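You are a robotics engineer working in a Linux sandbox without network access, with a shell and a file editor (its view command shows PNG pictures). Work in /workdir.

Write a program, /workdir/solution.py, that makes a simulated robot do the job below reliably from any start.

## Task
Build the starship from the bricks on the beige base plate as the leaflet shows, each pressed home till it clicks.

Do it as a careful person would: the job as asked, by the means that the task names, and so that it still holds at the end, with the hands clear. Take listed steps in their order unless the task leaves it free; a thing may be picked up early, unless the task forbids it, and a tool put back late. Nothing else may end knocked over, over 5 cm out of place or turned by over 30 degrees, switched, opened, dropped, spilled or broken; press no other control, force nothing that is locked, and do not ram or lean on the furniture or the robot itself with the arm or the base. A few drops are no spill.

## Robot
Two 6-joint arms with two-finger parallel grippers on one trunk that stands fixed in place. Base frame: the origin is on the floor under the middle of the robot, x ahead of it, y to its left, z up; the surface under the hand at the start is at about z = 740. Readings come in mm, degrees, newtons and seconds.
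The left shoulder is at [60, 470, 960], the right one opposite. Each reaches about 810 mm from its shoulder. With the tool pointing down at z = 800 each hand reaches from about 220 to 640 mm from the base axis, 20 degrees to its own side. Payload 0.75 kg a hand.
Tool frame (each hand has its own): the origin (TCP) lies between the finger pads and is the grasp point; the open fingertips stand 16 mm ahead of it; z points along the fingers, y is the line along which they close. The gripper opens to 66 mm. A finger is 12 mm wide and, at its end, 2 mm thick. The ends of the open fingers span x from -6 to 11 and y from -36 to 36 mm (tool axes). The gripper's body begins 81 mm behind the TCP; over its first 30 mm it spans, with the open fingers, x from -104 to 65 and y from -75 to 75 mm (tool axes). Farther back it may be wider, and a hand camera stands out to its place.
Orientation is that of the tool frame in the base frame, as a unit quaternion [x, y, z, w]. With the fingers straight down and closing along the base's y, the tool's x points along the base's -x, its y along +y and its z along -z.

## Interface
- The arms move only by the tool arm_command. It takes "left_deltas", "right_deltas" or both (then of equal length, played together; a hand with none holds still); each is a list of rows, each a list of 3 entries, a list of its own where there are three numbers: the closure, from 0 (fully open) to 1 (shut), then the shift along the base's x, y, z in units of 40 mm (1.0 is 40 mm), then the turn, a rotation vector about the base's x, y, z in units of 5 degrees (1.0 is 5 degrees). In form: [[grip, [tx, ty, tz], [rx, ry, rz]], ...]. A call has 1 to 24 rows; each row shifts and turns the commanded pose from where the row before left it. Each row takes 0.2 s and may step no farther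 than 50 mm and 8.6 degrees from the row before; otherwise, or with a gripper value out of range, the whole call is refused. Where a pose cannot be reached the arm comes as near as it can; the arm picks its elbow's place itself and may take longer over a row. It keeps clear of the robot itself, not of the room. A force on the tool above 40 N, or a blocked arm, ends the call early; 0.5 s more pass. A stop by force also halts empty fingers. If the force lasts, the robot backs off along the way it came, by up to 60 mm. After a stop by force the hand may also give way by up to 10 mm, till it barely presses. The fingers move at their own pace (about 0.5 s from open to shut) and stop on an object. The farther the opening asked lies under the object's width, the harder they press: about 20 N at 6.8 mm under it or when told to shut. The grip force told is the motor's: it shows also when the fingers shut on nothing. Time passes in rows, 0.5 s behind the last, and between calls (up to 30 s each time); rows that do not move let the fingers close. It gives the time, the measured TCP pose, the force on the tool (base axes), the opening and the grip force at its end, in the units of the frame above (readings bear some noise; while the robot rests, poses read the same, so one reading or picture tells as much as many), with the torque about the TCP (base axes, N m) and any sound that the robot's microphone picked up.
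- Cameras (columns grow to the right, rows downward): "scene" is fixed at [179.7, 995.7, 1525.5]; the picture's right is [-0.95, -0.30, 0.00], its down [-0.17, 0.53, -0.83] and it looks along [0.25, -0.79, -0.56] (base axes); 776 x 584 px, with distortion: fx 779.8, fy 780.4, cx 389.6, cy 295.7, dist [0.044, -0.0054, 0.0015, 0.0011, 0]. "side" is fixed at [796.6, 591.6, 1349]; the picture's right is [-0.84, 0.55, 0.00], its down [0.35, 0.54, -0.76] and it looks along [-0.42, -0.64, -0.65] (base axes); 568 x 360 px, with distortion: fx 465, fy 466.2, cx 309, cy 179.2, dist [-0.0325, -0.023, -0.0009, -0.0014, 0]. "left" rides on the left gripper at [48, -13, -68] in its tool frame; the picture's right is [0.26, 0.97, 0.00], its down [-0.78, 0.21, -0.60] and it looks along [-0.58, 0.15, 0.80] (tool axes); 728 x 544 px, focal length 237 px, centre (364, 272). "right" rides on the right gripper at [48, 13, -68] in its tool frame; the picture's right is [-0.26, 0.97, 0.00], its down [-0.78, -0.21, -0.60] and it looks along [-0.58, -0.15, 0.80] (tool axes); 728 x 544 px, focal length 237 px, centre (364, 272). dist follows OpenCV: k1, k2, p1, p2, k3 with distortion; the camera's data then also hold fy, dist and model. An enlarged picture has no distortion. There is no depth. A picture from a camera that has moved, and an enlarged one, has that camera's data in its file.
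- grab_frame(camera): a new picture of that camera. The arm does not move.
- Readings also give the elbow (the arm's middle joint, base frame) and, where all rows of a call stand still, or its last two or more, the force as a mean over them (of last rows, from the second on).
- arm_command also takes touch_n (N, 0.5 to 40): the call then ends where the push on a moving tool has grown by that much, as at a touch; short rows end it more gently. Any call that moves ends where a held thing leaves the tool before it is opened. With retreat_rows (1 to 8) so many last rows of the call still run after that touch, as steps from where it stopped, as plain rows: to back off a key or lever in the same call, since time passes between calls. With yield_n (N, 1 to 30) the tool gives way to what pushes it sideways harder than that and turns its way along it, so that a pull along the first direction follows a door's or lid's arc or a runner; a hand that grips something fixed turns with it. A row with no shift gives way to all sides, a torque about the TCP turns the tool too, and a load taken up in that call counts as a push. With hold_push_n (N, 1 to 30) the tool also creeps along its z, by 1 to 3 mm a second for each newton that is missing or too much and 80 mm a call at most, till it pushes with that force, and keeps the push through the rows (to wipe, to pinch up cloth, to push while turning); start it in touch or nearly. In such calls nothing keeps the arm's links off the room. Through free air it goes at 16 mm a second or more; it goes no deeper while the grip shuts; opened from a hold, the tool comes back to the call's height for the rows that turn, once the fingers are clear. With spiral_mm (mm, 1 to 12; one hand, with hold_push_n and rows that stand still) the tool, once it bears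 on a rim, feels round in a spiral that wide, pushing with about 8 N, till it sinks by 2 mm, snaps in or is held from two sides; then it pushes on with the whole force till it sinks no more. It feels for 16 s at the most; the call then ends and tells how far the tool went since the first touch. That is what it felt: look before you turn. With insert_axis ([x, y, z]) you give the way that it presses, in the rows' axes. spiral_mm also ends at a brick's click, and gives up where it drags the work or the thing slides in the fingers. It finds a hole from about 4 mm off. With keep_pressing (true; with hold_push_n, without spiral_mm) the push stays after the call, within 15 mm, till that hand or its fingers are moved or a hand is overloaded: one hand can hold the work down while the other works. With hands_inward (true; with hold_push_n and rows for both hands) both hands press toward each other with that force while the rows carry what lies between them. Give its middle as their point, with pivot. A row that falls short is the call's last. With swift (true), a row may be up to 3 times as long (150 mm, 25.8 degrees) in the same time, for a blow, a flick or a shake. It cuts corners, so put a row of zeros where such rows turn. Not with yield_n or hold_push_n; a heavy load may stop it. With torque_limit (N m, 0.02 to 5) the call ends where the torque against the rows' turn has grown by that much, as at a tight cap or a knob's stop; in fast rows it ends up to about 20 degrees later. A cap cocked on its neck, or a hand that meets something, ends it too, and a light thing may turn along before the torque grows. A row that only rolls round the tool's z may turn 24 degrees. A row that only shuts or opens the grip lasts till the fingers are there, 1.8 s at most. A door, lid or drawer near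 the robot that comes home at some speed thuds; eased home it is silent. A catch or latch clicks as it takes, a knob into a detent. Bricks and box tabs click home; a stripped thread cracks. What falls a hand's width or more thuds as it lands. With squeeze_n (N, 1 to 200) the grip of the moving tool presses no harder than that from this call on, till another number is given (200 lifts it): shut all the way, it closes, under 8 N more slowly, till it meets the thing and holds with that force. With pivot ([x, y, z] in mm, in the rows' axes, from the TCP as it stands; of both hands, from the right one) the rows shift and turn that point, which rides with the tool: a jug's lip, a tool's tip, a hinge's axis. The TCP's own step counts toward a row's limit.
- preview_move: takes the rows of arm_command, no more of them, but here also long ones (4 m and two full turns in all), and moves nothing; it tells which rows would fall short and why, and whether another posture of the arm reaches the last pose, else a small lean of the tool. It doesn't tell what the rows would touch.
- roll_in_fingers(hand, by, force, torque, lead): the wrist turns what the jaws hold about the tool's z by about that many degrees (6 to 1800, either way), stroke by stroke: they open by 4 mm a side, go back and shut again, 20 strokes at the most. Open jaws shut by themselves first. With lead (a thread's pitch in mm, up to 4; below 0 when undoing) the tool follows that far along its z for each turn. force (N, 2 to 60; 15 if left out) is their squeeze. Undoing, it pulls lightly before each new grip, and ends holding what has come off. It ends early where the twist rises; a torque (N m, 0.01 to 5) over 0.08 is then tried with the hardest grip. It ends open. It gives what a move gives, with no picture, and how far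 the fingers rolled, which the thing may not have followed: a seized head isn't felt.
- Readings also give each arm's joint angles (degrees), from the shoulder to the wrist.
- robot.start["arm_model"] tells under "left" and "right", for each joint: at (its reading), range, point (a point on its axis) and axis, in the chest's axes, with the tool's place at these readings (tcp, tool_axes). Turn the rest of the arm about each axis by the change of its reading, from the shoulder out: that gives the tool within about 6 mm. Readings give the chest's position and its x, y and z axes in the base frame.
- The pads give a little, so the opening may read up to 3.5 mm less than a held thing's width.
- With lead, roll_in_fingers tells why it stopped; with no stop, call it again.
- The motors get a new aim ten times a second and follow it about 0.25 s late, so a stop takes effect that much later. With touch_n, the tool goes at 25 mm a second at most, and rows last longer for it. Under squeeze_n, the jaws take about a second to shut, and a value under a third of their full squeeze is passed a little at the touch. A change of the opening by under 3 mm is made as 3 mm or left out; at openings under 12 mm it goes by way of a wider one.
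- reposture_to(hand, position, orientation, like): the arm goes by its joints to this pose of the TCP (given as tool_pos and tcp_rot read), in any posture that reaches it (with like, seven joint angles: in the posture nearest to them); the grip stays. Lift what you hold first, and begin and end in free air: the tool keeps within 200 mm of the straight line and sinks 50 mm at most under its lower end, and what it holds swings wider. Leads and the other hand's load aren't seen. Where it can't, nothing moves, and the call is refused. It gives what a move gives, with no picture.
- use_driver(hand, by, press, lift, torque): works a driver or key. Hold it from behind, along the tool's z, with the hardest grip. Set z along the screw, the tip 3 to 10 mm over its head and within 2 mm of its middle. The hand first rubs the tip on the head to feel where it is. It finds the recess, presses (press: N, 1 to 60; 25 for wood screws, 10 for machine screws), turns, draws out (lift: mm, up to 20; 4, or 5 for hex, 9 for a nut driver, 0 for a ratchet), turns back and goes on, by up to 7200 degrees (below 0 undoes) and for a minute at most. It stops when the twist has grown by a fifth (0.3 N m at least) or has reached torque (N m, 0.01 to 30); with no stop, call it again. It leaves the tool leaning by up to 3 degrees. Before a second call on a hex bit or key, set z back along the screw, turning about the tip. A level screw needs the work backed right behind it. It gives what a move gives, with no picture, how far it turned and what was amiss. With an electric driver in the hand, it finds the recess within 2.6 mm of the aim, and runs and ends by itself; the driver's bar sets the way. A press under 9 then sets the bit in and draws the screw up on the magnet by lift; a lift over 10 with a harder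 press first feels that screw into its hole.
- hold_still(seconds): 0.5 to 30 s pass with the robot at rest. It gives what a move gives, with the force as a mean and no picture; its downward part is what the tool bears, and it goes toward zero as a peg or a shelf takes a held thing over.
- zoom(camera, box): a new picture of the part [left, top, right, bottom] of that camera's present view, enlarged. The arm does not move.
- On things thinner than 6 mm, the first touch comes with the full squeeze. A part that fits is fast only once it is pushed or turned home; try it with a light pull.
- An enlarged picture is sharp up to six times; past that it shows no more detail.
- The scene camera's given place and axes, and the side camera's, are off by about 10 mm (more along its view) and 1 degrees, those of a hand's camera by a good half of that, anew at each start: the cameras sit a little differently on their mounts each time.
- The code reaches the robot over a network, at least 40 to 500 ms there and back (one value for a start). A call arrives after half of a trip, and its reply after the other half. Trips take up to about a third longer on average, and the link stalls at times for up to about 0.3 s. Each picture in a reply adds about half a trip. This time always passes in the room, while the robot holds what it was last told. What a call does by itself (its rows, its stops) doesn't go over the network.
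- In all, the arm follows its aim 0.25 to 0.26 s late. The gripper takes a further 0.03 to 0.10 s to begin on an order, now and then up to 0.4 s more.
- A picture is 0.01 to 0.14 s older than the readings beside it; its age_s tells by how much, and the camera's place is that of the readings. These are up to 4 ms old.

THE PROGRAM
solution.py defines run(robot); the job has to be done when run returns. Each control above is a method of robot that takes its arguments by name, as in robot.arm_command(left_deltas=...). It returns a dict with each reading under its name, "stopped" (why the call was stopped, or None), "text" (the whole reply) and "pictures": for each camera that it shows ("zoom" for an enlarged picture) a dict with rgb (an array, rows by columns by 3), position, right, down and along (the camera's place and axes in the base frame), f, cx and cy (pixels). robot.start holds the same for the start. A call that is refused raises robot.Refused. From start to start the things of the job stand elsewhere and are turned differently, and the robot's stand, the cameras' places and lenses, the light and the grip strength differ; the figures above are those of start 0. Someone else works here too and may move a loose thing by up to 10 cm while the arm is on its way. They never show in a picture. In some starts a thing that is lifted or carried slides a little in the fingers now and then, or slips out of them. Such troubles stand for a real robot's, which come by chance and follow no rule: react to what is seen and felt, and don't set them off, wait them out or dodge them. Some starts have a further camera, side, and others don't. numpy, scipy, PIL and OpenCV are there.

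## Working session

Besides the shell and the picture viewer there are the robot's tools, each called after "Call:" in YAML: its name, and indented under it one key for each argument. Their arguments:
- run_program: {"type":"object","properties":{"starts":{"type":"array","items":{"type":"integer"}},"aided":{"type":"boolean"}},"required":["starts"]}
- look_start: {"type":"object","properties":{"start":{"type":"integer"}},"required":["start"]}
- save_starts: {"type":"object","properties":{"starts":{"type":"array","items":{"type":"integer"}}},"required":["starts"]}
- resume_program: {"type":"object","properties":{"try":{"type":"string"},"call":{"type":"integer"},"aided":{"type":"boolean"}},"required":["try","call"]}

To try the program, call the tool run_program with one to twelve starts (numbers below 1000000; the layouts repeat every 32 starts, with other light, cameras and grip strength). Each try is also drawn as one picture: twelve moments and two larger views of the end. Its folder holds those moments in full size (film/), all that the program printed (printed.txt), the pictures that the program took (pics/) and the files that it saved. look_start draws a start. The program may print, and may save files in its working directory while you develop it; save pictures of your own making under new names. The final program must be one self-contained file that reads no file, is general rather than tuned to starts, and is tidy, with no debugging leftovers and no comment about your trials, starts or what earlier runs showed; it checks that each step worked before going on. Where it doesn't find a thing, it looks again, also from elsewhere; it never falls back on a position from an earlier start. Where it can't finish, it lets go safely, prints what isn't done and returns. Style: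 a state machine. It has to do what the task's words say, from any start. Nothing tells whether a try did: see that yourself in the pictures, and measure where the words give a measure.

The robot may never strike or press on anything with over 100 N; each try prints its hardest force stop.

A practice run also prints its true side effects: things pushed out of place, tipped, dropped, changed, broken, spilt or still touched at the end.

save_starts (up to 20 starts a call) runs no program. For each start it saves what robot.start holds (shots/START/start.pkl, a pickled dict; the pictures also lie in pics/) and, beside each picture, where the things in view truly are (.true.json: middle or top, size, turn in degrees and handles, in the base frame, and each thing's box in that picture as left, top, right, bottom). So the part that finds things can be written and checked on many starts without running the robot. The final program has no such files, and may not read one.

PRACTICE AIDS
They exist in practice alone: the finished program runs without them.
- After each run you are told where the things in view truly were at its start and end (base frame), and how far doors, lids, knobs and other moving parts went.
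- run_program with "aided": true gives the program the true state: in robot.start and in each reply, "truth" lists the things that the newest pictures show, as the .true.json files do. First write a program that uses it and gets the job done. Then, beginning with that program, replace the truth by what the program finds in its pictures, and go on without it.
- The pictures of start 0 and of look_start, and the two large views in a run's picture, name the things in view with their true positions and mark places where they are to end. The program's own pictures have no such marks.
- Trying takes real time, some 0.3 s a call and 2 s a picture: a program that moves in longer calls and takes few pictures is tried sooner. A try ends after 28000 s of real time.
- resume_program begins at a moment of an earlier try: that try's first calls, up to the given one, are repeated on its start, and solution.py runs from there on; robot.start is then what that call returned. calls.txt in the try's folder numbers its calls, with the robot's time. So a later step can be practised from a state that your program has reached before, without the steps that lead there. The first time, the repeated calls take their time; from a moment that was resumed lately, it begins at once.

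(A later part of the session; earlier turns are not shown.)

```bash
cd /workdir; sed -n 290,315p src/d_arm.py; cat src/f_chart.py
```

```text
        """By how much the aims have to lead for a point of the tool to bear down with that force (N)."""
        return -force * np.degrees(self.rates_at(point)[2]) / 1000 / STIFFNESS

    def push(self, force, point, rows=1, pause=2):
        """Bears down with the point on what it touches."""
        aim = self.joints + self.slack.lead(0) + self.loading(force, point)
        return self.play(np.linspace(self.aim, aim, rows + 1)[1:], pause)

    def slide(self, point, shift):
        """Moves a point that rests on something a few mm sideways. The shoulder's turn and the wrist do that in
        short steps, while friction holds the weight of the arm; after each step the point is set down again."""
        change, down = np.zeros(6), np.sign(self.loading(1, point)) * (0, 1, 0, 0, 0, 0)
        change[[0, 4]] = np.linalg.solve(self.rates_at(point)[:2, [0, 4]], shift[:2])
        count, aims = int(np.linalg.norm(shift) / 1.8) + 1, []
        for share in np.arange(1, count + 1) / count:
            aim = self.joints + share * change + self.slack.lead(np.sign(change))
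            aims += [aim - 0.25 * down] * 3 + [aim + down * self.slack.state[:, 1] + self.loading(1.5, point)] * 2
        return self.play(np.array(aims), 1)

    def wiggle(self, point, swing, rest=(0, 0, 0)):
        """Turns to and fro about the point by a rotation vector, and ends turned by another."""
        start, aims = self.chain.tool(self.aim) @ pose(None, point), [self.aim]
        for share in (0.6, 1, 0, -1, -0.6, 0.2, 0, 0):
            step = np.r_[0, 0, 0, share * swing + rest]
            aims.append(self.chain.solve(nudged(start, step) @ pose(None, -point), aims[-1]))
        return self.play(np.array(aims[1:]))

# ---------------------------------------------------------------------------
# The table seen from above
# ---------------------------------------------------------------------------

RIM_WIDTH = 6.0


class Chart:
    """A map of the table, put together from pictures; columns run along x and rows along y."""
    LOW, HIGH, SCALE = np.array([190, -680]), np.array([790, 680]), 1.5

    def __init__(self):
        size = np.int32((self.HIGH - self.LOW) * self.SCALE)[::-1]
        self.rgb = np.zeros((*size, 3), np.float32)
        self.inside, self.edges, self.corners = np.zeros((3, *size), np.float32)

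    @classmethod
    def pixel(cls, points):
        return (np.asarray(points)[..., :2] - cls.LOW) * cls.SCALE

    @classmethod
    def place(cls, pixels):
        return np.asarray(pixels) / cls.SCALE + cls.LOW

    def filled(self, points, margin=0.0):
        """The mask of the outline around some points."""
        mask, outline = np.zeros(self.inside.shape, np.uint8), cv2.convexHull(np.int32(self.pixel(points)))
        cv2.polylines(cv2.fillConvexPoly(mask, outline, 1), [outline], True, 1, int(2 * margin * self.SCALE) + 1)
        return mask > 0

    def add(self, picture, middle):
        """Takes in the colours around a place, how much edge there is, and how much of it turns corners."""
        low, high = (np.clip((middle[:2] + k * np.array([150, 230])) // 2 * 2, self.LOW, self.HIGH) for k in (-1, 1))
        flat = from_above(picture, low, high, BOARD_Z, self.SCALE)
        column, row = np.int32(self.pixel(low))
        part = np.s_[row:row + flat.size[1], column:column + flat.size[0]]
        inside = cv2.distanceTransform(np.pad(flat.free, 1), cv2.DIST_L2, 3)[1:-1, 1:-1]
        gx, gy = flat.slopes()
        xx, xy, yy = (gx * gx).sum(2), (gx * gy).sum(2), (gy * gy).sum(2)
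        weight = (inside > 3) * belief(np.sqrt(np.maximum(xx + yy - 6, 0)) / 1.5) / np.maximum(xx + yy, 1e-6)
        xx, xy, yy = (cv2.GaussianBlur(np.float32(v * weight), (0, 0), 5 * self.SCALE) for v in (xx, xy, yy))
        better = inside > self.inside[part]
        self.rgb[part][better], self.edges[part][better] = flat.rgb[better], (xx + yy)[better]
        self.inside[part] = np.maximum(self.inside[part], inside)
        self.corners[part] = np.maximum(self.corners[part], (xx + yy) / 2 - np.hypot((xx - yy) / 2, xy))

    def board(self):
        """The pose and half sizes of the green board; None if it isn't there."""
        green = np.uint8(is_green(cv2.GaussianBlur(self.rgb, (0, 0), 1.0)))
        outlines = cv2.findContours(cv2.morphologyEx(green, cv2.MORPH_OPEN, disc(9)), cv2.RETR_EXTERNAL,
                                    cv2.CHAIN_APPROX_NONE)[0]
        if not outlines:
            return None
        outline = np.float32(self.place(max(outlines, key=cv2.contourArea)[:, 0]))
        middle, sides, angle = cv2.minAreaRect(outline)

        def misfits(values):
            local = (outline - values[:2]) @ turn(Z * values[2])[:2, :2]
            return (np.abs(local) - values[3:]).max(1)

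        values = least_squares(misfits, [*middle, angle, *np.divide(sides, 2) - 1], loss="cauchy").x
        quarters = round(values[2] / 90)
        return (pose(turn(Z * (values[2] - 90 * quarters)), (*values[:2], BOARD_Z)),
                np.roll(values[3:], quarters) + RIM_WIDTH + 0.5)

    def clutter(self, board_corners):
        """The mask of all that is large and neither the board nor bare table."""
        board, seen = self.filled(board_corners, 6), self.inside > 0
        smooth = cv2.GaussianBlur(self.rgb, (0, 0), 2.0)
        brightness = smooth.sum(2) + 1
        hue = smooth / brightness[..., None]
        around = self.filled(board_corners, 45) & ~board & seen
        bare = ((np.abs(hue - np.median(hue[around], axis=0)).max(2) < 0.045) & (self.edges < 0.15)
                & (brightness > 0.45 * np.median(brightness[around])))
        other = np.uint8(~bare & ~board)[::3, ::3]
        for operation, size in ((cv2.MORPH_CLOSE, 5), (cv2.MORPH_OPEN, 27), (cv2.MORPH_CLOSE, 27), (cv2.MORPH_DILATE, 9)):
            other = cv2.morphologyEx(other, operation, disc(size))
        _, labels, stats, _ = cv2.connectedComponentsWithStats(other)
        large = other & (stats[:, cv2.CC_STAT_AREA] > 2500)[labels]
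        return (cv2.resize(large, board.shape[::-1], interpolation=cv2.INTER_NEAREST) > 0) & ~board

    def spots(self, ignored, least):
        """The places where something small seems to lie, the clearest first."""
        response = cv2.GaussianBlur(np.minimum(self.corners, 0.25) * ~ignored, (0, 0), 6.5 * self.SCALE)
        rows, columns = np.nonzero((response == cv2.dilate(response, disc(15 * self.SCALE))) & (response > least))
        order = np.argsort(-response[rows, columns])
        return [self.place((columns[k], rows[k])) for k in order]


class Relief:
    """The heights of what stands around a place, to tell where there is room for the hand."""
    RADIUS = 170
    MARGINS, PENALTIES = (0.0, 1.4, 3.4), (30.0, 5.0, 1.5)

    def __init__(self, ground, middle, solids):
        half = int(self.RADIUS * Chart.SCALE)
        column, row = np.int32(Chart.pixel(middle))
        self.corner = np.array([column - half, row - half])
        shift = np.float32([[1, 0, -self.corner[0]], [0, 1, -self.corner[1]]])
        self.heights = cv2.warpAffine(ground, shift, (2 * half, 2 * half), flags=cv2.INTER_NEAREST,
                                      borderMode=cv2.BORDER_REPLICATE)
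        for shape, where in solids:
            self.raise_by(shape, where)
        self.widened = [cv2.dilate(self.heights, disc(2 * margin * Chart.SCALE + 1)) for margin in self.MARGINS]

    def raise_by(self, shape, where):
        pixels = Chart.pixel(apply(where, shape.extremes)) - self.corner
        low, high = (np.int32(v).clip(0, len(self.heights)) for v in (pixels.min(0), pixels.max(0) + 2))
        if (high <= low).any():
            return
        grid = Chart.place(np.dstack(np.meshgrid(*map(np.arange, low, high))) + self.corner)
        normals = shape.outer[:, :3] @ where[:3, :3].T
        beside = grid @ normals[:, :2].T + shape.outer[:, 3] - normals @ where[:3, 3]
        upward = normals[:, 2] > 0.05
        top = (-beside[..., upward] / normals[upward, 2]).min(2)
        within = (beside + top[..., None] * normals[:, 2]).max(2) < 0.2
        part = self.heights[low[1]:high[1], low[0]:high[0]]
        part[within] = np.maximum(part, top)[within]

    def gaps(self, points, heights):
        pixels = np.int32(Chart.pixel(points) - self.corner + 0.5).clip(0, len(heights) - 1)
        return points[..., 2] - heights[pixels[..., 1], pixels[..., 0]]

    def costs(self, tools, openings):
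        """For each pose of the tool, how badly the hand fits in; below 20 it touches nothing."""
        local = HAND + np.reshape(openings, (-1, 1, 1)) / 2 * HAND_OPENS[:, None] * Y
        points = local @ tools[:, :3, :3].transpose(0, 2, 1) + tools[:, None, :3, 3]
        needed = np.where(HAND[:, 2] > -30, 0.9, 8.0)
        return sum(penalty * (needed - self.gaps(points, heights)).max(1).clip(0, 1.5)
                   for penalty, heights in zip(self.PENALTIES, self.widened))

    def drop(self, points):
        """How far a body with these points would sink till it rests."""
        return self.gaps(points, cv2.erode(self.heights, disc(7))).min()


# ---------------------------------------------------------------------------
# The starship, and what is known of the table
# ---------------------------------------------------------------------------


@dataclass(eq=False)
class Part:
    step: int
    colour: str
    shape: Solid
    cell: np.ndarray        # its pose on the plate

    def __str__(self):
        return f"the {self.colour} {self.shape.name} of step {self.step}"


def leaflet_part(step, colour, name, column, row, level, across=False):
    """A part by its first column and row of studs. The nose points toward higher columns."""
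    shape = SHAPES[name]
    studs = np.array((2, shape.length) if across else (shape.length, 2))
    middle = (np.array([column, row]) + studs / 2 - PLATE_STUDS / 2) * PITCH
    return Part(step, colour, shape, pose(turn(Z * 90 * across), (*middle, (level - 0.5) * HEIGHT)))


LEAFLET = [leaflet_part(*entry) for entry in (
    (2, "dark grey", "2x4", 2, 6, 1), (2, "dark grey", "2x4", 6, 6, 1),
    (3, "white", "2x3 slope", 10, 6, 1),
    (4, "white", "2x4", 2, 1, 1), (4, "white", "2x4", 2, 11, 1),
    (5, "red", "2x2 slope", 6, 1, 1), (5, "red", "2x2 slope", 6, 11, 1),
    (6, "grey", "2x6", 4, 1, 2, True), (6, "grey", "2x6", 4, 7, 2, True),
    (7, "white", "2x3", 6, 6, 2), (7, "black", "2x2", 2, 6, 2),
    (8, "white", "2x2 slope", 9, 6, 2),
    (9, "black", "round", 2, 1, 2), (9, "black", "round", 2, 11, 2),
    (10, "red", "2x4", 3, 6, 3),
    (11, "blue", "2x2 slope", 7, 6, 3),
    (12, "red", "2x2 slope", 4, 1, 3), (12, "red", "2x2 slope", 4, 11, 3),
    (13, "white", "2x3 slope", 3, 6, 4),
)]


@dataclass(eq=False)
class Brick:
    """A loose brick."""
    colour: str
    shape: Solid
    pose: np.ndarray
    share: float = 1.0
    moves: int = 0                                  # how often it has been put down
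    failed: list = field(default_factory=list)      # tool poses at which a grip on it has failed


def same_kind(a, b):
    return a.shape is b.shape and a.colour == b.colour


def fit_brick(picture, brick, guess, blockers):
    """A known brick's pose near a guess. Dark bricks look a little too small, and so too far away."""
    fit = fit_pose(picture, [(brick.shape, np.eye(4))], guess, [3] * 3 + [4] * 3, [2, 1.2, 0.8, 0.5, 0.4, 0.3], blockers)
    shrink = {"black": 0.03, "dark grey": 0.022}.get(brick.colour, 0.0) / picture.scale_at(guess[:3, 3])
    fit.pose = shifted(fit.pose, shrink * (picture.eye - fit.pose[:3, 3]))
    return fit


def colour_misfits(picture, shape, where):
    """For each colour of the set, how unlike it the brick at this pose looks (3 is wholly unlike).
    The lamp's glare may whiten most of a brick, so its darker and stronger colours count."""
    body, scale = [apply(where, shape.corners)], picture.scale_at(where[:3, 3])
    inner = picture.rgb[picture.covered(body, -0.7 * scale) & (picture.free > 0)].clip(1)
    around = picture.rgb[picture.covered(body, 22 * scale) & ~picture.covered(body, 6 * scale) & (picture.free > 0)]
    if min(len(inner), len(around)) < 20:
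        return {part.colour: 3.0 for part in LEAFLET}
    board, (r, g, b) = is_green(around), inner.T
    paper = 1.85 * np.median(around[board, 1]) if board.mean() > 0.4 else np.percentile(around[~board, 1], 60)
    light = np.percentile(g, (10, 30, 50)).mean() / max(paper, 1)
    red = np.clip((np.percentile(r / g, 85) - 1.6) * 3, 0, 3) * (np.median(r) > 45)
    blue = np.clip((np.percentile(b / r, 70) - 1.1) * 4, 0, 1)
    ground = 8 * ((is_green(inner) | (b < 0.8 * g) & (r < 1.6 * g)) & (g > 0.45 * paper)).mean()

    def outside(low, high):
        return ground + red + min(4 * max(low - light, light - high, 0), 1.5)

    return {"red": ground + 3 - red, "white": outside(0.72, 9) + blue, "grey": outside(0.15, 0.9),
            "dark grey": outside(0, 0.6), "black": outside(0, 0.55), "blue": outside(0.35, 9) + 1 - blue}


class Scene:
    """The board, the plate with what is built on it, and the loose bricks."""

    def __init__(self):
        self.plate, self.built, self.bricks = None, [], []
        self.ground = np.full_like(Chart().inside, BOARD_Z)
        self.board = self.board_corners = self.rim = self.clutter = None

    def take_over(self, chart):
        """Takes the board and the large things around it from a chart. Tells whether the board is there."""
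        found = chart.board()
        if found is None:
            return False
        board, half = found
        corners = apply(board, box_corners((*-half, 0), (*half, 0))[::2])
        self.board, self.clutter, self.board_corners = chart.filled(corners), chart.clutter(corners), corners
        self.rim = cv2.morphologyEx(np.uint8(self.board), cv2.MORPH_GRADIENT, disc(3)) > 0
        rows, columns = np.indices(self.board.shape)
        depth = (Chart.place(np.dstack([columns, rows])) - board[:2, 3]) @ board[:2, 0]
        standing = self.clutter & (depth > -half[0])
        rise = 1.45 * cv2.distanceTransform(np.uint8(standing), cv2.DIST_L2, 3) / Chart.SCALE
        rise = np.minimum(rise, np.where(depth > half[0] + 30, 300, 80))
        self.ground = np.float32(np.where(self.board, BOARD_Z, TABLE_Z + rise))
        return True

    def parts(self, *more):
        """The plate and what is built, as solids with their poses on the plate."""
        return [(PLATE, np.eye(4))] + [(part.shape, part.cell) for part in (*self.built, *more)]

    def blockers(self):
        """What is built, as things that block the view."""
        return [(part.shape, self.plate @ part.cell, 0.3) for part in self.built]

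    def solids(self, without=None):
        """All bricks, built or loose, with their poses in the base frame."""
        return ([(part.shape, levelled(self.plate) @ part.cell) for part in self.built]
                + [(brick.shape, brick.pose) for brick in self.bricks if brick is not without])

    def relief(self, middle, without=None):
        return Relief(self.ground, middle, [(PLATE, levelled(self.plate))] + self.solids(without))

    def ceiling(self, points):
        """The height above which a hand passes over everything at these places."""
        tallest = max([apply(where, shape.extremes)[:, 2].max() for shape, where in self.solids()] + [BOARD_Z + 25])
        return np.maximum(sample(self.ground, Chart.pixel(points)), tallest)

    def on_ground(self, place):
        """About where the middle of a brick is that lies at this place."""
        return np.r_[place[:2], np.clip(sample(self.ground, Chart.pixel([place[:2]]))[0], TABLE_Z, BOARD_Z) + 5.5]

    def taken(self):
        """The mask of the chart that the plate and the bricks cover."""
        chart = Chart()
        return np.any([chart.filled(apply(where, shape.corners))
                       for shape, where in [(PLATE, self.plate)] + self.solids()], axis=0)

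    def explains(self, spot):
        """Whether a known brick lies at this spot."""
        return any(brick.shape.contains(apply(inverse(brick.pose), np.r_[spot[:2], brick.pose[2, 3]]), 5.0)
                   for brick in self.bricks)

    def surplus(self, kind):
        """How many more bricks of a kind are on record than are still to be built."""
        needed = sum(same_kind(kind, part) for part in LEAFLET if part not in self.built)
        return sum(same_kind(kind, brick) for brick in self.bricks) - needed

    def missing(self):
        return list(dict.fromkeys(part.shape for part in LEAFLET if self.surplus(part) < 0))

    def on_plate(self, brick):
        return np.abs(apply(inverse(self.plate) @ brick.pose, brick.shape.corners)[:, :2]).max(1).min() < PLATE_HALF - 5

    def neighbours(self, brick):
        return [other for other in self.bricks if other is not brick
                and np.linalg.norm(other.pose[:3, 3] - brick.pose[:3, 3]) < other.shape.high[0] + brick.shape.high[0] + 25]

    def away_from_neighbour(self, part):
        """The direction on the plate away from the built part that a part abuts; zero if there is none."""
        own = apply(part.cell, part.shape.corners)
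        for other in self.built:
            corners = apply(other.cell, other.shape.corners)
            gaps = np.maximum(own.min(0) - corners.max(0), corners.min(0) - own.max(0))
            if gaps[:2].max() < 1 and np.sort(gaps)[1] < -1 and gaps[2] < -1:
                return (gaps > 0) * np.sign(part.cell[:3, 3] - other.cell[:3, 3])
        return np.zeros(3)

    def strays(self, picture):
        """The spots where something lies on the plate that isn't built there."""
        view = picture.overhead(self.plate, 60, 2.0)
        bare = view.covered([apply(self.plate, PLATE.corners)], -4) & (view.free > 0)
        bare &= ~view.covered([apply(self.plate @ where, shape.extremes) for shape, where in self.parts()[1:]], 3)
        smooth = cv2.GaussianBlur(view.rgb, (0, 0), 3.0)
        brightness = smooth.sum(2) + 1
        hue = smooth / brightness[..., None]
        odd = ((np.abs(hue - np.median(hue[bare], axis=0)).max(2) > 0.04) | (brightness < 0.45 * np.median(brightness[bare])))
        middles = cv2.connectedComponentsWithStats(cv2.morphologyEx(np.uint8(odd & bare), cv2.MORPH_OPEN, disc(11)))[3]
        return [view.on_level(middle, self.plate[2, 3] + 6) for middle in middles[1:]]

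    def free_spots(self):
        """Places where a brick can be put down, and how much level room (mm) there is around each."""
        free = np.uint8(~(self.taken() | self.clutter | self.rim))
        room = cv2.distanceTransform(free, cv2.DIST_L2, 3)[::18, ::18] / Chart.SCALE
        rows, columns = np.nonzero(room > 20)
        places = np.c_[Chart.place(18 * np.c_[columns, rows]), self.ground[18 * rows, 18 * columns]]
        return places, room[rows, columns]

    def identify(self, picture, spot, reach, known=None, leaning=()):
        """The brick that the picture shows within reach of a spot, or None. 'known' is the one expected there;
        'leaning' are the shapes that are worth a search in all attitudes."""
        matcher = Matcher(picture, spot, reach, self.solids(known))
        if known is not None:
            matcher.refine(known.shape, known.pose, (3.0, 1.8, 1.2, 0.8, 0.5, 0.4))
        shape, fit = matcher.search(leaning)
        misfits = colour_misfits(matcher.fine, shape, fit.pose)
        kind = max(LEAFLET, key=lambda part: matcher.fits[part.shape].score - 8 * misfits[part.colour])
        fit, colour = matcher.fits[kind.shape], kind.colour
        if fit.share < 0.58 or fit.weakest < 0.35 or misfits[colour] > 2.5 or not (fit.sure or kind.shape in leaning):
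            return None
        if known is not None and known.shape is kind.shape and colour == "white":
            colour = known.colour
        return Brick(colour, kind.shape, fit.pose, fit.share)

    def rested(self, brick, eye):
        """The brick's pose, laid flat if it nearly is, and moved along the line of sight till it rests."""
        rotation, place = brick.pose[:3, :3], brick.pose[:3, 3]
        down = rotation @ nearest_down(brick.shape, -rotation[2])
        if angle_between(down, -Z) < 10:
            rotation = turn_onto(down, -Z) @ rotation
        drop = self.relief(place).drop(apply(pose(rotation, place), brick.shape.outline))
        sight = place - eye
        return pose(rotation, place - sight * drop / sight[2] * (abs(drop) < 0.03 * np.linalg.norm(sight) + 1))

    def fallen(self, brick):
        """The pose in which a brick that is let go just above a level surface comes to rest."""
        rotation, place = brick.pose[:3, :3], brick.pose[:3, 3]
        rotation = turn_onto(rotation @ nearest_down(brick.shape, roll_out(brick.shape, -rotation[2])), -Z) @ rotation
        return pose(rotation, place - Z * self.relief(place).drop(apply(pose(rotation, place), brick.shape.outline)))
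```

```bash
cd /workdir; cat src/g_plan.py
```

```text
# ---------------------------------------------------------------------------
# Choosing grips, and places to put a brick down. All choices are rated by costs.
# ---------------------------------------------------------------------------

TILTS = np.arange(-35, 51, 5)
GRIP_HEIGHT = 3.8           # of the fingertips above the bottom of a brick that is to be pressed on
RELEASE_OPENING = 24.0
SET_DOWN, FLIP, TOUCHING, HOPELESS = 7.0, 14.0, 20.0, 100.0
LEAN = np.array([9.0, 7.0])         # the roll and pitch with which a brick comes down on one corner
CORNERS = np.array([(1, 1), (1, -1), (-1, 1), (-1, -1)])


def pivot_of(shape, corner):
    """The point of a brick's underside about which it leans toward a corner."""
    return np.r_[corner * (shape.high[:2] - 3), -HEIGHT / 2]


def leaning(shape, corner, share=1.0):
    """The pose of a brick that leans toward a corner, in the frame of the upright one."""
    rotation, pivot = turn(share * np.r_[LEAN * corner[::-1] * (-1, 1), 0]), pivot_of(shape, corner)
    return pose(rotation, pivot - rotation @ pivot)


def tips_pose(tilt):
    """The tool at heading 0, with the lowest corner of its tips at z = 0 and the pads' hold over the origin."""
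    rotation = tool_rotation(0, tilt)
    tips = np.array([[x, 0, TIP] for x in TIP_X]) @ rotation.T
    return pose(rotation, [0.09 * tilt - tips[:, 0].mean(), 0, -tips[:, 2].min()])


TIPS_POSES = np.array([tips_pose(tilt) for tilt in TILTS])


def tilt_cost(tools):
    tilt = np.degrees(np.arccos((-tools[..., 2, 2]).clip(-1, 1)))
    return 0.04 * tilt + 0.0013 * tilt ** 2


def yawed(angles):
    return np.array([pose(turn(Z * angle)) for angle in angles])


def closing_axes(shape, down):
    """The axes along which a resting brick can be taken, each with its cost."""
    if shape.form == "round" and abs(down[2]) > 0.9:
        return [(turn(Z * angle) @ Y, 0.0) for angle in range(0, 180, 15)]
    if shape.form == "round":
        return [(unit(np.cross(down, Z)), 0.0), (Z, 2.0)]
    axes = [(Y, 0.0), (Z, 2.0)] + [(X, float(shape.length > 2))] * (shape.form == "box")
    return [(axis, cost) for axis, cost in axes if abs(axis @ down) < 0.1]


@functools.lru_cache(64)
def grips_on(shape, down):
    """Ways to take a resting brick: the tool's pose in the brick's frame once it is held, the same while
    the open fingers come down (they may stand askew, and then turn the brick), the opening and a cost."""
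    down, rows = np.array(down), []
    for (axis, cost), sign in itertools.product(closing_axes(shape, down), (1, -1)):
        frame = np.c_[np.cross(down, sign * axis), sign * axis, -down]
        low, high = (shape.extremes @ frame).min(0), (shape.extremes @ frame).max(0)
        middle = (np.r_[shape.studs.mean(0), 0] if axis is Z else shape.middle) @ frame
        base = pose(frame, frame @ (middle[0], (low[1] + high[1]) / 2, low[2]))
        heights = (2.2, GRIP_HEIGHT) if high[2] - low[2] < 13 else ((high[2] - low[2]) / 2 - 3.5,)
        offsets = [d for d in (0, 2, -2, 4.5, -4.5, 9, -9) if abs(d) < (high[0] - low[0]) / 2 - 3.5]
        twists = (0,) if shape.form == "round" or high[1] - low[1] > 20 else (0, 15, -15, 30, -30, 45, -45)
        for height, offset, twist in itertools.product(heights, offsets, twists):
            held, askew = (base @ pose(turn(Z * angle), (offset, 0, height)) @ TIPS_POSES for angle in (0, twist))
            opening = (high[1] - low[1]) / np.cos(np.radians(twist)) + 10 * np.tan(np.radians(abs(twist))) + 9
            extra = cost + 0.15 * abs(offset) + 0.14 * abs(twist) + 0.004 * twist ** 2 + (height < 3)
            rows.append((held, askew, np.full(len(TILTS), opening), np.full(len(TILTS), extra)))
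    return [np.concatenate(column) for column in zip(*rows)]


def flips_left(shape, downs):
    """How many times a brick that rests this way has to be turned over till it stands upright."""
    x, y, z = np.moveaxis(downs, -1, 0)
    if shape.form == "slope":
        return np.select([z < -0.9, x < -0.9, (x > 0.3) & (np.abs(y) < 0.5)], [0, 1, 1.4], 2)
    return np.select([z < -0.9, z < 0.5], [0, 1 + 0.1 * (shape.length - 2) * np.abs(x)], 2)


def tipping(shape, grips):
    """For grips (rotations) and each of the TILTS at which the brick may be let go: the flips that are left,
    and the cost of that with the fall that the brick takes."""
    tilts = np.arange(TILTS[0] - 10, TILTS[-1] + 11, 5)
    downs = np.einsum("gij,tj->gti", grips, [tool_rotation(0, tilt).T @ -Z for tilt in tilts])
    rested = roll_out(shape, downs)
    flips = flips_left(shape, rested)
    risk = np.lib.stride_tricks.sliding_window_view(flips, 5, axis=1) @ [0.15, 0.25, 0.2, 0.25, 0.15]
    fall = np.degrees(np.arccos(dot(downs, rested).clip(-1, 1)))[:, 2:-2]
    return flips[:, 2:-2], FLIP * np.maximum(risk, flips[:, 2:-2]) + 0.1 * np.maximum(fall - 3, 0)


def with_room(costs, relief, tools, openings, keep):
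    """The costs with what the hand's want of room adds; all but the best few are dropped."""
    chosen = np.argsort(costs)[:keep]
    chosen = chosen[costs[chosen] < HOPELESS]
    result = np.full(len(costs), np.inf)
    if len(chosen):
        result[chosen] = costs[chosen] + relief.costs(tools[chosen], np.broadcast_to(openings, len(costs))[chosen])
    return result


@dataclass
class Plan:
    """How a brick is taken, and for which part (None if it is only in the way)."""
    arm: Arm
    brick: Brick
    part: Part
    held: np.ndarray
    askew: np.ndarray
    opening: float
    cost: float
    cramped: bool


class Planner:
    def __init__(self, scene, arms):
        self.scene, self.arms = scene, arms

    def plate_cost(self, plate):
        """How awkward the parts that are still to come are to reach with the plate at this pose."""
        cells = np.array([plate @ shifted(part.cell, Z * (GRIP_HEIGHT - HEIGHT / 2))
                          for part in LEAFLET if part not in self.scene.built])
        tools = cells[:, None] @ (yawed((0, 180))[:, None] @ TIPS_POSES[TILTS <= 45]).reshape(-1, 4, 4)
        costs = np.min([arm.chain.strain(tools) for arm in self.arms], axis=0) + 3 * tilt_cost(tools)
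        return (costs.min(1).clip(max=TOUCHING) ** 2).mean() ** 0.5

    def lay_out(self):
        """The best of the plate's four turns, and a pose close to that where the arms reach all parts well."""
        start, options = levelled(self.scene.plate), []
        relief = Relief(self.scene.ground, start[:3, 3], self.scene.solids())
        rim = PLATE.points[~PLATE.detail] * (1.05, 1.05, 0)
        shifts = [np.zeros(3)] + [turn(Z * direction) @ X * length for direction in range(0, 360, 45) for length in (12, 24)]
        for shift, yaw in itertools.product(shifts, (0, 8, -8, 15, -15)):
            moved = nudged(start, np.r_[shift, 0, 0, yaw])
            in_the_way = np.abs(relief.gaps(apply(moved, rim), relief.heights) - PLATE_THICKNESS).max() > 2
            effort = 0.04 * np.linalg.norm(shift) + 0.06 * abs(yaw) + (0.7 + 3 * in_the_way) * bool(yaw or shift.any())
            options += [(self.plate_cost(moved @ quarter) + effort, start @ quarter, moved @ quarter)
                        for quarter in yawed((0, 90, 180, 270))]
        return min(options, key=lambda option: option[0])[1:]

    def leanings(self, arm, grips, part, cell):
        """For each corner and grip, the tool's pose with the brick leaning on that corner, and its cost.
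        The low corner has to be at the far end from a part that the brick abuts."""
        leans = np.array([shifted(leaning(part.shape, corner), Z) for corner in CORNERS])
        tools = levelled(self.scene.plate) @ cell @ leans[:, None] @ grips
        blocked = CORNERS @ (self.scene.away_from_neighbour(part) @ cell[:3, :2]) < -0.5
        return tools, np.where(blocked[:, None], np.inf, arm.chain.strain(tools) + 0.5 * tilt_cost(tools))

    def low_corners(self, arm, held, part, cell):
        """The corners on which the held brick can come down, the best first."""
        tools, costs = (column[:, 0] for column in self.leanings(arm, inverse(held)[None], part, cell))
        costs = costs + self.scene.relief(tools[0, :3, 3]).costs(tools, arm.opening + 1.5)
        return [CORNERS[k] for k in np.argsort(costs) if costs[k] <= costs.min() + 4]

    def placing(self, arm, grips, part):
        """For each grip, the cost of pressing the part on with it, and the brick's pose on the plate."""
        shape, plate = part.shape, levelled(self.scene.plate)
        tips = grips[:, :3] @ np.array([[x, 0, TIP, 1] for x in TIP_X]).T
        tilt = np.degrees(np.arctan2(-grips[:, 2, 0], -grips[:, 2, 2]))
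        hold = tips.mean(2) + 0.09 * tilt[:, None] * np.cross(Z, grips[:, :3, 1]) - shape.middle
        quality = (np.square(tips[:, 2].min(1) + HEIGHT / 2 - GRIP_HEIGHT) + 0.15 * dot(hold[:, :2], hold[:, :2])
                   + np.square(grips[:, 2, 1] / 0.05) + np.square(grips[:, 0, 1] / 0.05) * (shape.symmetry < 4))
        cells = part.cell @ yawed(range(0, 360, 360 // shape.symmetry))
        tools = (plate @ cells[:, None] @ grips).reshape(-1, 4, 4)
        leaned = np.concatenate([self.leanings(arm, grips, part, cell)[1].min(0) for cell in cells])
        costs = np.tile(quality, len(cells)) + arm.chain.strain(tools) + 3 * tilt_cost(tools) + 0.4 * leaned
        costs = with_room(costs, self.scene.relief(tools[0, :3, 3]), tools, RELEASE_OPENING, 500).reshape(len(cells), -1)
        return costs.min(0), cells[costs.argmin(0)]

    def picking(self, brick, part, at_hand=None):
        """The best way to take a brick: to press it on at once, or to put it down in a better attitude."""
        shape = brick.shape
        held, askew, openings, extra = grips_on(shape, tuple(nearest_down(shape, -brick.pose[2, :3]).round(6)))
        tools, relief = brick.pose @ askew, self.scene.relief(brick.pose[:3, 3], brick)
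        distinct, index = np.unique(held.round(4), axis=0, return_inverse=True)
        rotations, which = np.unique(distinct[:, :3, :3], axis=0, return_inverse=True)
        set_down = SET_DOWN + 4 * brick.moves + (tipping(shape, rotations)[1] + tilt_cost(TIPS_POSES)).min(1)[which.ravel()]
        for failed in brick.failed:
            extra = extra + 8 * np.exp(4 * (dot(tools[:, :3, :3], failed[:3, :3]).sum(1) - 3))
        if at_hand is not None:
            extra = extra + 2 * np.minimum(3 - dot(tools[:, :3, :3], at_hand.tool[:3, :3]).sum(1), 0.3) ** 0.5
        plans = []
        for arm in self.arms:
            after = set_down
            if part is not None:
                after = np.minimum(set_down + self.least_placing(part), self.placing(arm, distinct, part)[0])
            costs = extra + after[index.ravel()] + arm.chain.strain(tools) + tilt_cost(tools) + (at_hand not in (None, arm))
            with_hand = with_room(costs, relief, tools, openings, 1200)
            k = with_hand.argmin()
            plans.append(Plan(arm, brick, part, held[k], askew[k], openings[k], with_hand[k],
                              with_hand[k] > costs[k] + TOUCHING))
        return min(plans, key=lambda plan: plan.cost)

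    def good_grips(self, part):
        """For each arm, the best few grips with which it can press a part on, and their costs."""
        grips = np.unique(grips_on(part.shape, (0, 0, -1))[0].round(4), axis=0)
        for arm in self.arms:
            costs = self.placing(arm, grips, part)[0]
            order = np.argsort(costs)
            best = order[np.unique(grips[order, :3, :3].round(2), axis=0, return_index=True)[1]]
            best = best[costs[best] < min(costs.min() + 6, HOPELESS)]
            if len(best):
                yield arm, grips[best], costs[best]

    def least_placing(self, part):
        return min([costs.min() for _, _, costs in self.good_grips(part)], default=HOPELESS / 2)

    def outlook(self, part, places, yaws):
        """The cost of taking an upright brick from these places, at these yaws, and pressing it on."""
        result = np.full((len(places), len(yaws)), HOPELESS / 2)
        for arm, grips, costs in self.good_grips(part):
            tools = np.tile(yawed(yaws)[:, None] @ grips, (len(places), 1, 1, 1, 1))
            tools[..., :3, 3] += places[:, None, None] + Z * HEIGHT / 2
            result = np.minimum(result, (costs + arm.chain.strain(tools) + tilt_cost(tools)).min(2))
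        return result

    def setting_down(self, arm, brick, held, part):
        """The best way to put down a brick that sits in the hand like this: its cost and the tool's pose."""
        shape, yaws = brick.shape, np.arange(0, 360, 15)
        places, room = self.scene.free_spots()
        costs = (0.15 * np.maximum(shape.high[0] + 28 - room, 0) + 1000 * (room < shape.high[0] + 8)
                 + 0.004 * np.linalg.norm(places - arm.tool[:3, 3], axis=1) + 1.5 * (places[:, 2] < BOARD_Z)
                 + 0.006 * np.abs(places[:, 1]) + 1000 * (np.linalg.norm(places - arm.chain.shoulder, axis=1) > 720))
        chosen = np.argsort(costs)[:200]
        places, costs = places[chosen], costs[chosen]
        flips, tip_costs = (column[0] for column in tipping(shape, inverse(held)[None, :3, :3]))
        outlook = np.zeros((len(places), len(yaws))) if part is None else self.outlook(part, places, yaws)
        tools, totals = [], []
        for k in np.argsort(tip_costs + tilt_cost(TIPS_POSES))[:4]:
            level = pose(tool_rotation(0, TILTS[k]))
            lowest = min(apply(level @ held, shape.extremes)[:, 2].min(), apply(level, HAND)[:, 2].min() - 1.2)
            tool = np.tile(yawed(yaws) @ shifted(level, -np.r_[(level @ held)[:2, 3], lowest]), (len(places), 1, 1, 1))
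            tool[..., :3, 3] += places[:, None]
            rotation = (level @ held)[:3, :3]
            yaw = heading_of((turn_onto(rotation[:, 2], Z) @ rotation)[:, 0])
            later = outlook.min(1, keepdims=True) if flips[k] else np.roll(outlook, -round(yaw / 15), axis=1)
            tools.append(tool.reshape(-1, 4, 4))
            totals.append((costs[:, None] + later + tip_costs[k] + arm.chain.strain(tool) + tilt_cost(tool)).ravel())
        tools, totals = np.concatenate(tools), np.concatenate(totals)
        best = np.argsort(totals)[:30]
        totals = [totals[k] + self.scene.relief(tools[k, :3, 3]).costs(tools[k, None], arm.opening + 12)[0] for k in best]
        return SET_DOWN + 4 * brick.moves + min(totals), tools[best[np.argmin(totals)]]
```

```bash
cd /workdir; sed -n 1,290p src/h_build.py
```

```text
# ---------------------------------------------------------------------------
# The state machine
# ---------------------------------------------------------------------------

TIME_LIMIT = 6000.0
CELLS = [np.array([x, y, BOARD_Z]) for y, xs in ((-450, (320, 480, 640)), (-150, (640, 480, 320)),
                                                 (150, (320, 480, 640)), (450, (640, 480, 320))) for x in xs]
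FARTHEST = 780.0            # from a shoulder, that a brick can be taken
BOTTOM = -Z * HEIGHT / 2
ENGAGED = 1.0               # how high a brick stands on its studs once they have entered it
DIPPED = 1.4                # how low its pivot is once the corner has dipped between them


def around(point, half_x, half_y):
    return point + box_corners((-half_x, -half_y, 0), (half_x, half_y, 0))


def backed_off(tool, distance):
    """The tool raised square to the line along which its fingers close."""
    return shifted(tool, distance * unit(Z - tool[:3, 1] * tool[2, 1]))


class Seat:
    """How a brick stands to its place on the plate, in the frame of that place."""

    def __init__(self, place, brick, eye):
        self.pose = inverse(place) @ brick
        self.height = self.offset(BOTTOM)[2]
        angles = turn_of(self.pose[:3, :3])
        self.yaw, self.tilt = angles[2], np.linalg.norm(angles[:2])
        self.sight = apply(self.pose, BOTTOM) - apply(inverse(place), eye)

    def offset(self, point):
        return apply(self.pose, point) - point

    def misfit(self, height):
        """Its sideways offset if it stands that high; a picture tells depth less well than the rest."""
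        return np.linalg.norm((self.offset(BOTTOM) - self.sight * (self.height - height) / self.sight[2])[:2])


class Builder:
    """Each state is a method that returns the next state:

    calibrate_cameras > calibrate_arms > survey > identify > choose > inspect > grasp > weigh, then either
    set_down > choose, or approach > land > hook > level > press > release > verify (> tamp > verify) > choose.
    What is missing or dropped leads to search > survey; the last part, or the last try, leads to finish.
    """

    def __init__(self, robot):
        self.robot = robot
        self.arms = [Arm(robot, side) for side in ("left", "right")]
        self.arm, self.scene = self.arms[0], Scene()
        self.planner = Planner(self.scene, self.arms)
        self.tries = Counter()
        self.cells, self.spots, self.last_place = CELLS, [], None
        self.home = self.plan = self.correction = self.held = self.cell = self.seat = self.touched_at = None
        self.corner, self.clicks = None, 0

    def run(self):
        state = self.calibrate_cameras
        while state is not None:
            try:
                state = state()
            except Dropped:
                state = self.dropped
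            if state is not None and self.arm.reply["time"] > TIME_LIMIT:
                state = self.finish

    def again(self, name, limit):
        """Counts a try; tells whether it is within the limit."""
        self.tries[name] += 1
        return self.tries[name] <= limit

    # ---- Moving and looking ----

    def travel(self, target):
        load = [apply(self.held, self.plan.brick.shape.extremes)] if self.arm.loaded else []
        return any(self.arm.travel(target, self.scene.ceiling, load, clearance) for clearance in (20.0, 60.0))

    def park(self):
        target = pose(tool_rotation(0), (300, 400 * self.arm.sign, 980))
        if self.arm.tool[2, 3] < 900:
            self.travel(target)
        self.arm.swing(target)

    def use(self, arm):
        if arm is not self.arm:
            self.park()
            self.arm = arm

    def nearest_arm(self, point):
        return min(self.arms, key=lambda arm: np.linalg.norm(point - arm.chain.shoulder) - 15 * (arm is self.arm))

    def face(self, point, distance, tilt=12, swing=0.0):
        """Takes the hand camera to where it sees a point from this distance, clear of the fingers."""
        arm, tools = self.arm, []
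        for angle in range(tilt, 56, 3):
            rotation = tool_rotation(arm.chain.bearing(point) + swing, angle)
            tools.append(pose(rotation, point - rotation @ (distance * turn(-Y * 12) @ Z + arm.mount[:3, 3])))
        if not arm.loaded:
            arm.set_opening(FULL_OPENING)
        self.travel(tools[(arm.chain.strain(np.array(tools)).clip(max=HOPELESS) + 0.3 * np.arange(len(tools))).argmin()])

    def look(self, points):
        """A picture around the points, without the brick in the hand."""
        picture = self.arm.look(points)
        if self.arm.loaded:
            picture = picture.without([apply(self.arm.tool @ self.held, self.plan.brick.shape.extremes)], 0.5)
        return picture

    def find_plate(self):
        """Looks for the plate near its last place, then farther off. Returns the picture that shows it, or None."""
        scene = self.scene
        for distance, reach, swing in ((210, 25, 0), (330, 110, 0), (330, 110, -35), (330, 110, 35)):
            self.face(scene.plate[:3, 3], distance, swing=swing)
            picture = self.look(around(scene.plate[:3, 3], 70 + reach, 70 + reach))
            fit = search_plate(picture, scene.parts(), levelled(scene.plate), reach)
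            if fit.share > 0.5 and fit.outline > 0.5:
                if np.linalg.norm(difference(fit.pose, scene.plate)[:2]) > 30:
                    self.home = levelled(fit.pose)
                scene.plate = fit.pose
                return picture
        return None

    def track(self, picture, guess):
        """Follows the plate in a picture from close by."""
        parts = self.scene.parts()
        fit = count_studs(picture, parts, track_plate(picture, parts, guess), guess)
        if fit.share < 0.55 or fit.outline < 0.55:
            fit = max(fit, search_plate(picture, parts, guess, 20), key=lambda f: f.score)
        if fit.share > 0.42:
            self.scene.plate = fit.pose
        return fit.share > 0.42

    def measure_hold(self, guesses=(), blockers=()):
        """Finds from a close-up how the brick sits in the fingers; without guesses, whether it has slid in them."""
        arm, brick = self.arm, self.plan.brick
        picture = arm.look(apply(arm.tool @ self.held, 1.5 * brick.shape.corners)).unmasked()
        blockers, starts = [*arm.fingers(0.8), *blockers], guesses or [self.held]
        before = rate_pose(picture, [(brick.shape, np.eye(4))], arm.tool @ self.held, blockers)
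        steps = [np.zeros(6)] + [sign * step for step in np.diag([2.5, 0, 2.5, 0, 8, 0])[[0, 2, 4]] for sign in (1, -1)]
        fit = Fit(before.pose)
        for step, start in itertools.product(steps, starts):
            fit = max(fit, fit_brick(picture, brick, arm.tool @ nudged(start, step), blockers), key=lambda f: f.score)
            if not guesses and fit.share > brick.share - 0.08:
                break
        if fit.share > 0.4 and (guesses or fit.share > before.share + 0.04):
            self.held, brick.share = inverse(arm.tool) @ fit.pose, fit.share
        return fit.share > 0.4

    def watch(self, wide=False):
        """Measures the held brick against its place on the plate."""
        arm, scene, guess = self.arm, self.scene, self.scene.plate
        if self.touched_at is not None:
            guess = shifted(guess, (apply(arm.tool @ self.held, BOTTOM) - self.touched_at) * (0.5, 0.5, 0))
        near = pose(turn(Z * heading_of(-arm.tool[:3, 0])), apply(guess @ self.cell, BOTTOM))
        region = apply(guess, PLATE_CORNERS) if wide else apply(near, box_corners((-55, -48, 0), (25, 48, 0)))
        picture = self.look(region)
        seen = self.track(picture, guess) & self.measure_hold(blockers=scene.blockers())
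        self.seat = Seat(scene.plate @ self.cell, arm.tool @ self.held, picture.eye)
        self.touched_at = apply(arm.tool @ self.held, BOTTOM) if self.seat.height < 8 else None
        return seen

    def over_cell(self, height, outward, lean=1.0):
        """The tool's pose with the brick leaning on its low corner, which is so far above and outside its place."""
        leaned = leaning(self.plan.brick.shape, self.corner, lean)
        return self.scene.plate @ self.cell @ shifted(leaned, np.r_[outward * self.corner, height]) @ inverse(self.held)

    def let_go(self, opening, rise=40.0):
        arm = self.arm
        arm.loaded = False
        arm.move_fingers(min(opening, FULL_OPENING))
        arm.glide(backed_off(arm.tool, rise), stride=10, learn=False)

    def note_brick(self, picture, spot, reach, known=None, leaning=()):
        """Puts the brick that a picture shows near a spot on record, in place of the known one. Returns it or None."""
        scene = self.scene
        brick = scene.identify(picture, spot, reach, known, leaning if known is None else [known.shape])
        if known in scene.bricks:
            scene.bricks.remove(known)
        if brick is None:
            self.last_place = spot
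            return None
        if known is not None:
            brick.moves, brick.failed = known.moves, known.failed
        seen, brick.pose = brick.pose, scene.rested(brick, picture.eye)
        self.correction = seen[:3, 3] - brick.pose[:3, 3]
        scene.bricks.append(brick)
        return brick

    def note_released(self):
        """Looks where the brick lies that the hand has just let go."""
        brick = self.plan.brick
        brick.moves += 1
        place = brick.pose[:3, 3]
        found = self.note_brick(self.arm.look(around(place, 50, 50)), place, 20, brick)
        return self.choose if found else self.search

    # ---- States: getting to know the robot and the table ----

    def calibrate_cameras(self):
        for self.arm in self.arms:
            self.park()
        for self.arm in self.arms:
            for heading in (0, 40, -40):
                self.arm.swing(pose(tool_rotation(heading, 0.4 * abs(heading)), (300, 400 * self.arm.sign, 980)))
                if self.arm.calibrate_camera():
                    break
        return self.calibrate_arms

    def calibrate_arms(self):
        """Both arms look at the plate from several sides; their joint readings are corrected to agree."""
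        if not self.again("calibrate", 4):
            return self.finish
        scene, views, misfits = self.scene, [], []
        scene.plate, turned = None, 20 * (self.tries["calibrate"] - 1)
        for arm in sorted(self.arms, key=lambda arm: arm is not self.arm):
            self.use(arm)
            arm.set_opening(FULL_OPENING)
            self.travel(pose(tool_rotation((turned - 30) * arm.sign, 10), (430 - 2 * turned, 100 * arm.sign, 1030)))
            spotted = spot_plate(arm.zoom([0, 0, *arm.lens.size]))
            if spotted is not None and scene.plate is not None:
                spotted = max(spotted @ yawed((0, 90, 180, 270)), key=lambda p: p[:3, 0] @ scene.plate[:3, 0])
            scene.plate = scene.plate if spotted is None else spotted
            if scene.plate is None:
                return self.calibrate_arms
            for distance, tilt, swing in ((290, 0, 0), (210, 10, -40), (210, 10, 40), (240, 30, 0), (180, -10, 0)):
                reach = 20 if sum(view[0] is arm for view in views) > 1 else 40
                self.face(scene.plate[:3, 3], distance, tilt, swing)
                picture = arm.look(apply(scene.plate, PLATE_CORNERS * (0.9 + reach / 100)))
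                fit = search_plate(picture, scene.parts(), scene.plate, reach)
                if fit.share > 0.5:
                    views.append((arm, arm.joints, inverse(picture.camera) @ fit.pose))
                    scene.plate, misfits = calibrate_joints(self.arms, views, scene.plate)
        if min(sum(view[0] is arm for view in views) for arm in self.arms) < 3 or np.median(misfits) > 3.5:
            return self.calibrate_arms
        return self.survey

    def survey(self):
        """Charts the table, or a part of it, and marks the spots where something small lies."""
        scene, chart, searches = self.scene, Chart(), self.tries["search"]
        for cell in sorted(self.cells, key=lambda cell: cell[1] * self.arm.sign < 0):
            self.use(self.nearest_arm(cell))
            self.face(cell, 330, 0, -(0.5, 0.0, 1.0)[searches % 3] * self.arm.chain.bearing(cell))
            chart.add(self.arm.look(around(cell, 125, 160)), cell)
        if scene.board is None and not scene.take_over(chart):
            return self.search
        ignored = scene.clutter | chart.filled(apply(scene.plate, PLATE.corners), 8)
        spots = [scene.on_ground(spot) for spot in chart.spots(ignored, 0.05 if searches < 2 else 0.02)[:45]]
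        self.spots += [spot for spot in spots if np.linalg.norm(spot - self.nearest_arm(spot).chain.shoulder) < FARTHEST]
        return self.identify

    def identify(self):
        """Looks closely at each spot that no known brick explains; what is still missing is sought at the unclear ones."""
        scene, searches = self.scene, self.tries["search"]
        spots, self.spots, unclear = self.spots, [], []
        distance, span, swing = (170, 70, 30 * (searches % 3 - 1)) if searches else (240, 150, 0)

        def open_question(spot):
            return searches == 4 or not scene.explains(spot)

        while spots := list(filter(open_question, spots)):
            first = min(spots, key=lambda spot: np.linalg.norm(spot - self.arm.tool[:3, 3])
                        + 1000 * (self.nearest_arm(spot) is not self.arm))
            group = [spot for spot in spots if np.linalg.norm(spot - first) < span]
            spots = [spot for spot in spots if np.linalg.norm(spot - first) >= span]
            self.use(self.nearest_arm(first))
            self.face((np.min(group, axis=0) + np.max(group, axis=0)) / 2, distance, swing=swing)
            for spot in filter(open_question, group):
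                picture = self.arm.look(around(spot, 45, 45))
                if self.note_brick(picture, spot, 20) is None:
                    unclear.append((picture, spot))
        missing = scene.missing()
        for picture, spot in unclear:
            if missing and open_question(spot):
                self.note_brick(picture, spot, 20, leaning=missing)
        return self.choose if self.home is not None else self.lay_out

    def lay_out(self):
        """Chooses which way the ship points on the plate, and where the plate is kept while it is built."""
        self.scene.plate, self.home = self.planner.lay_out()
        return self.choose

    def search(self):
        """Looks again for what is missing: first near its last place, then everywhere, at last afresh."""
        if not self.again("search", 6):
            return self.finish
        scene, searches, place = self.scene, self.tries["search"], self.last_place
```

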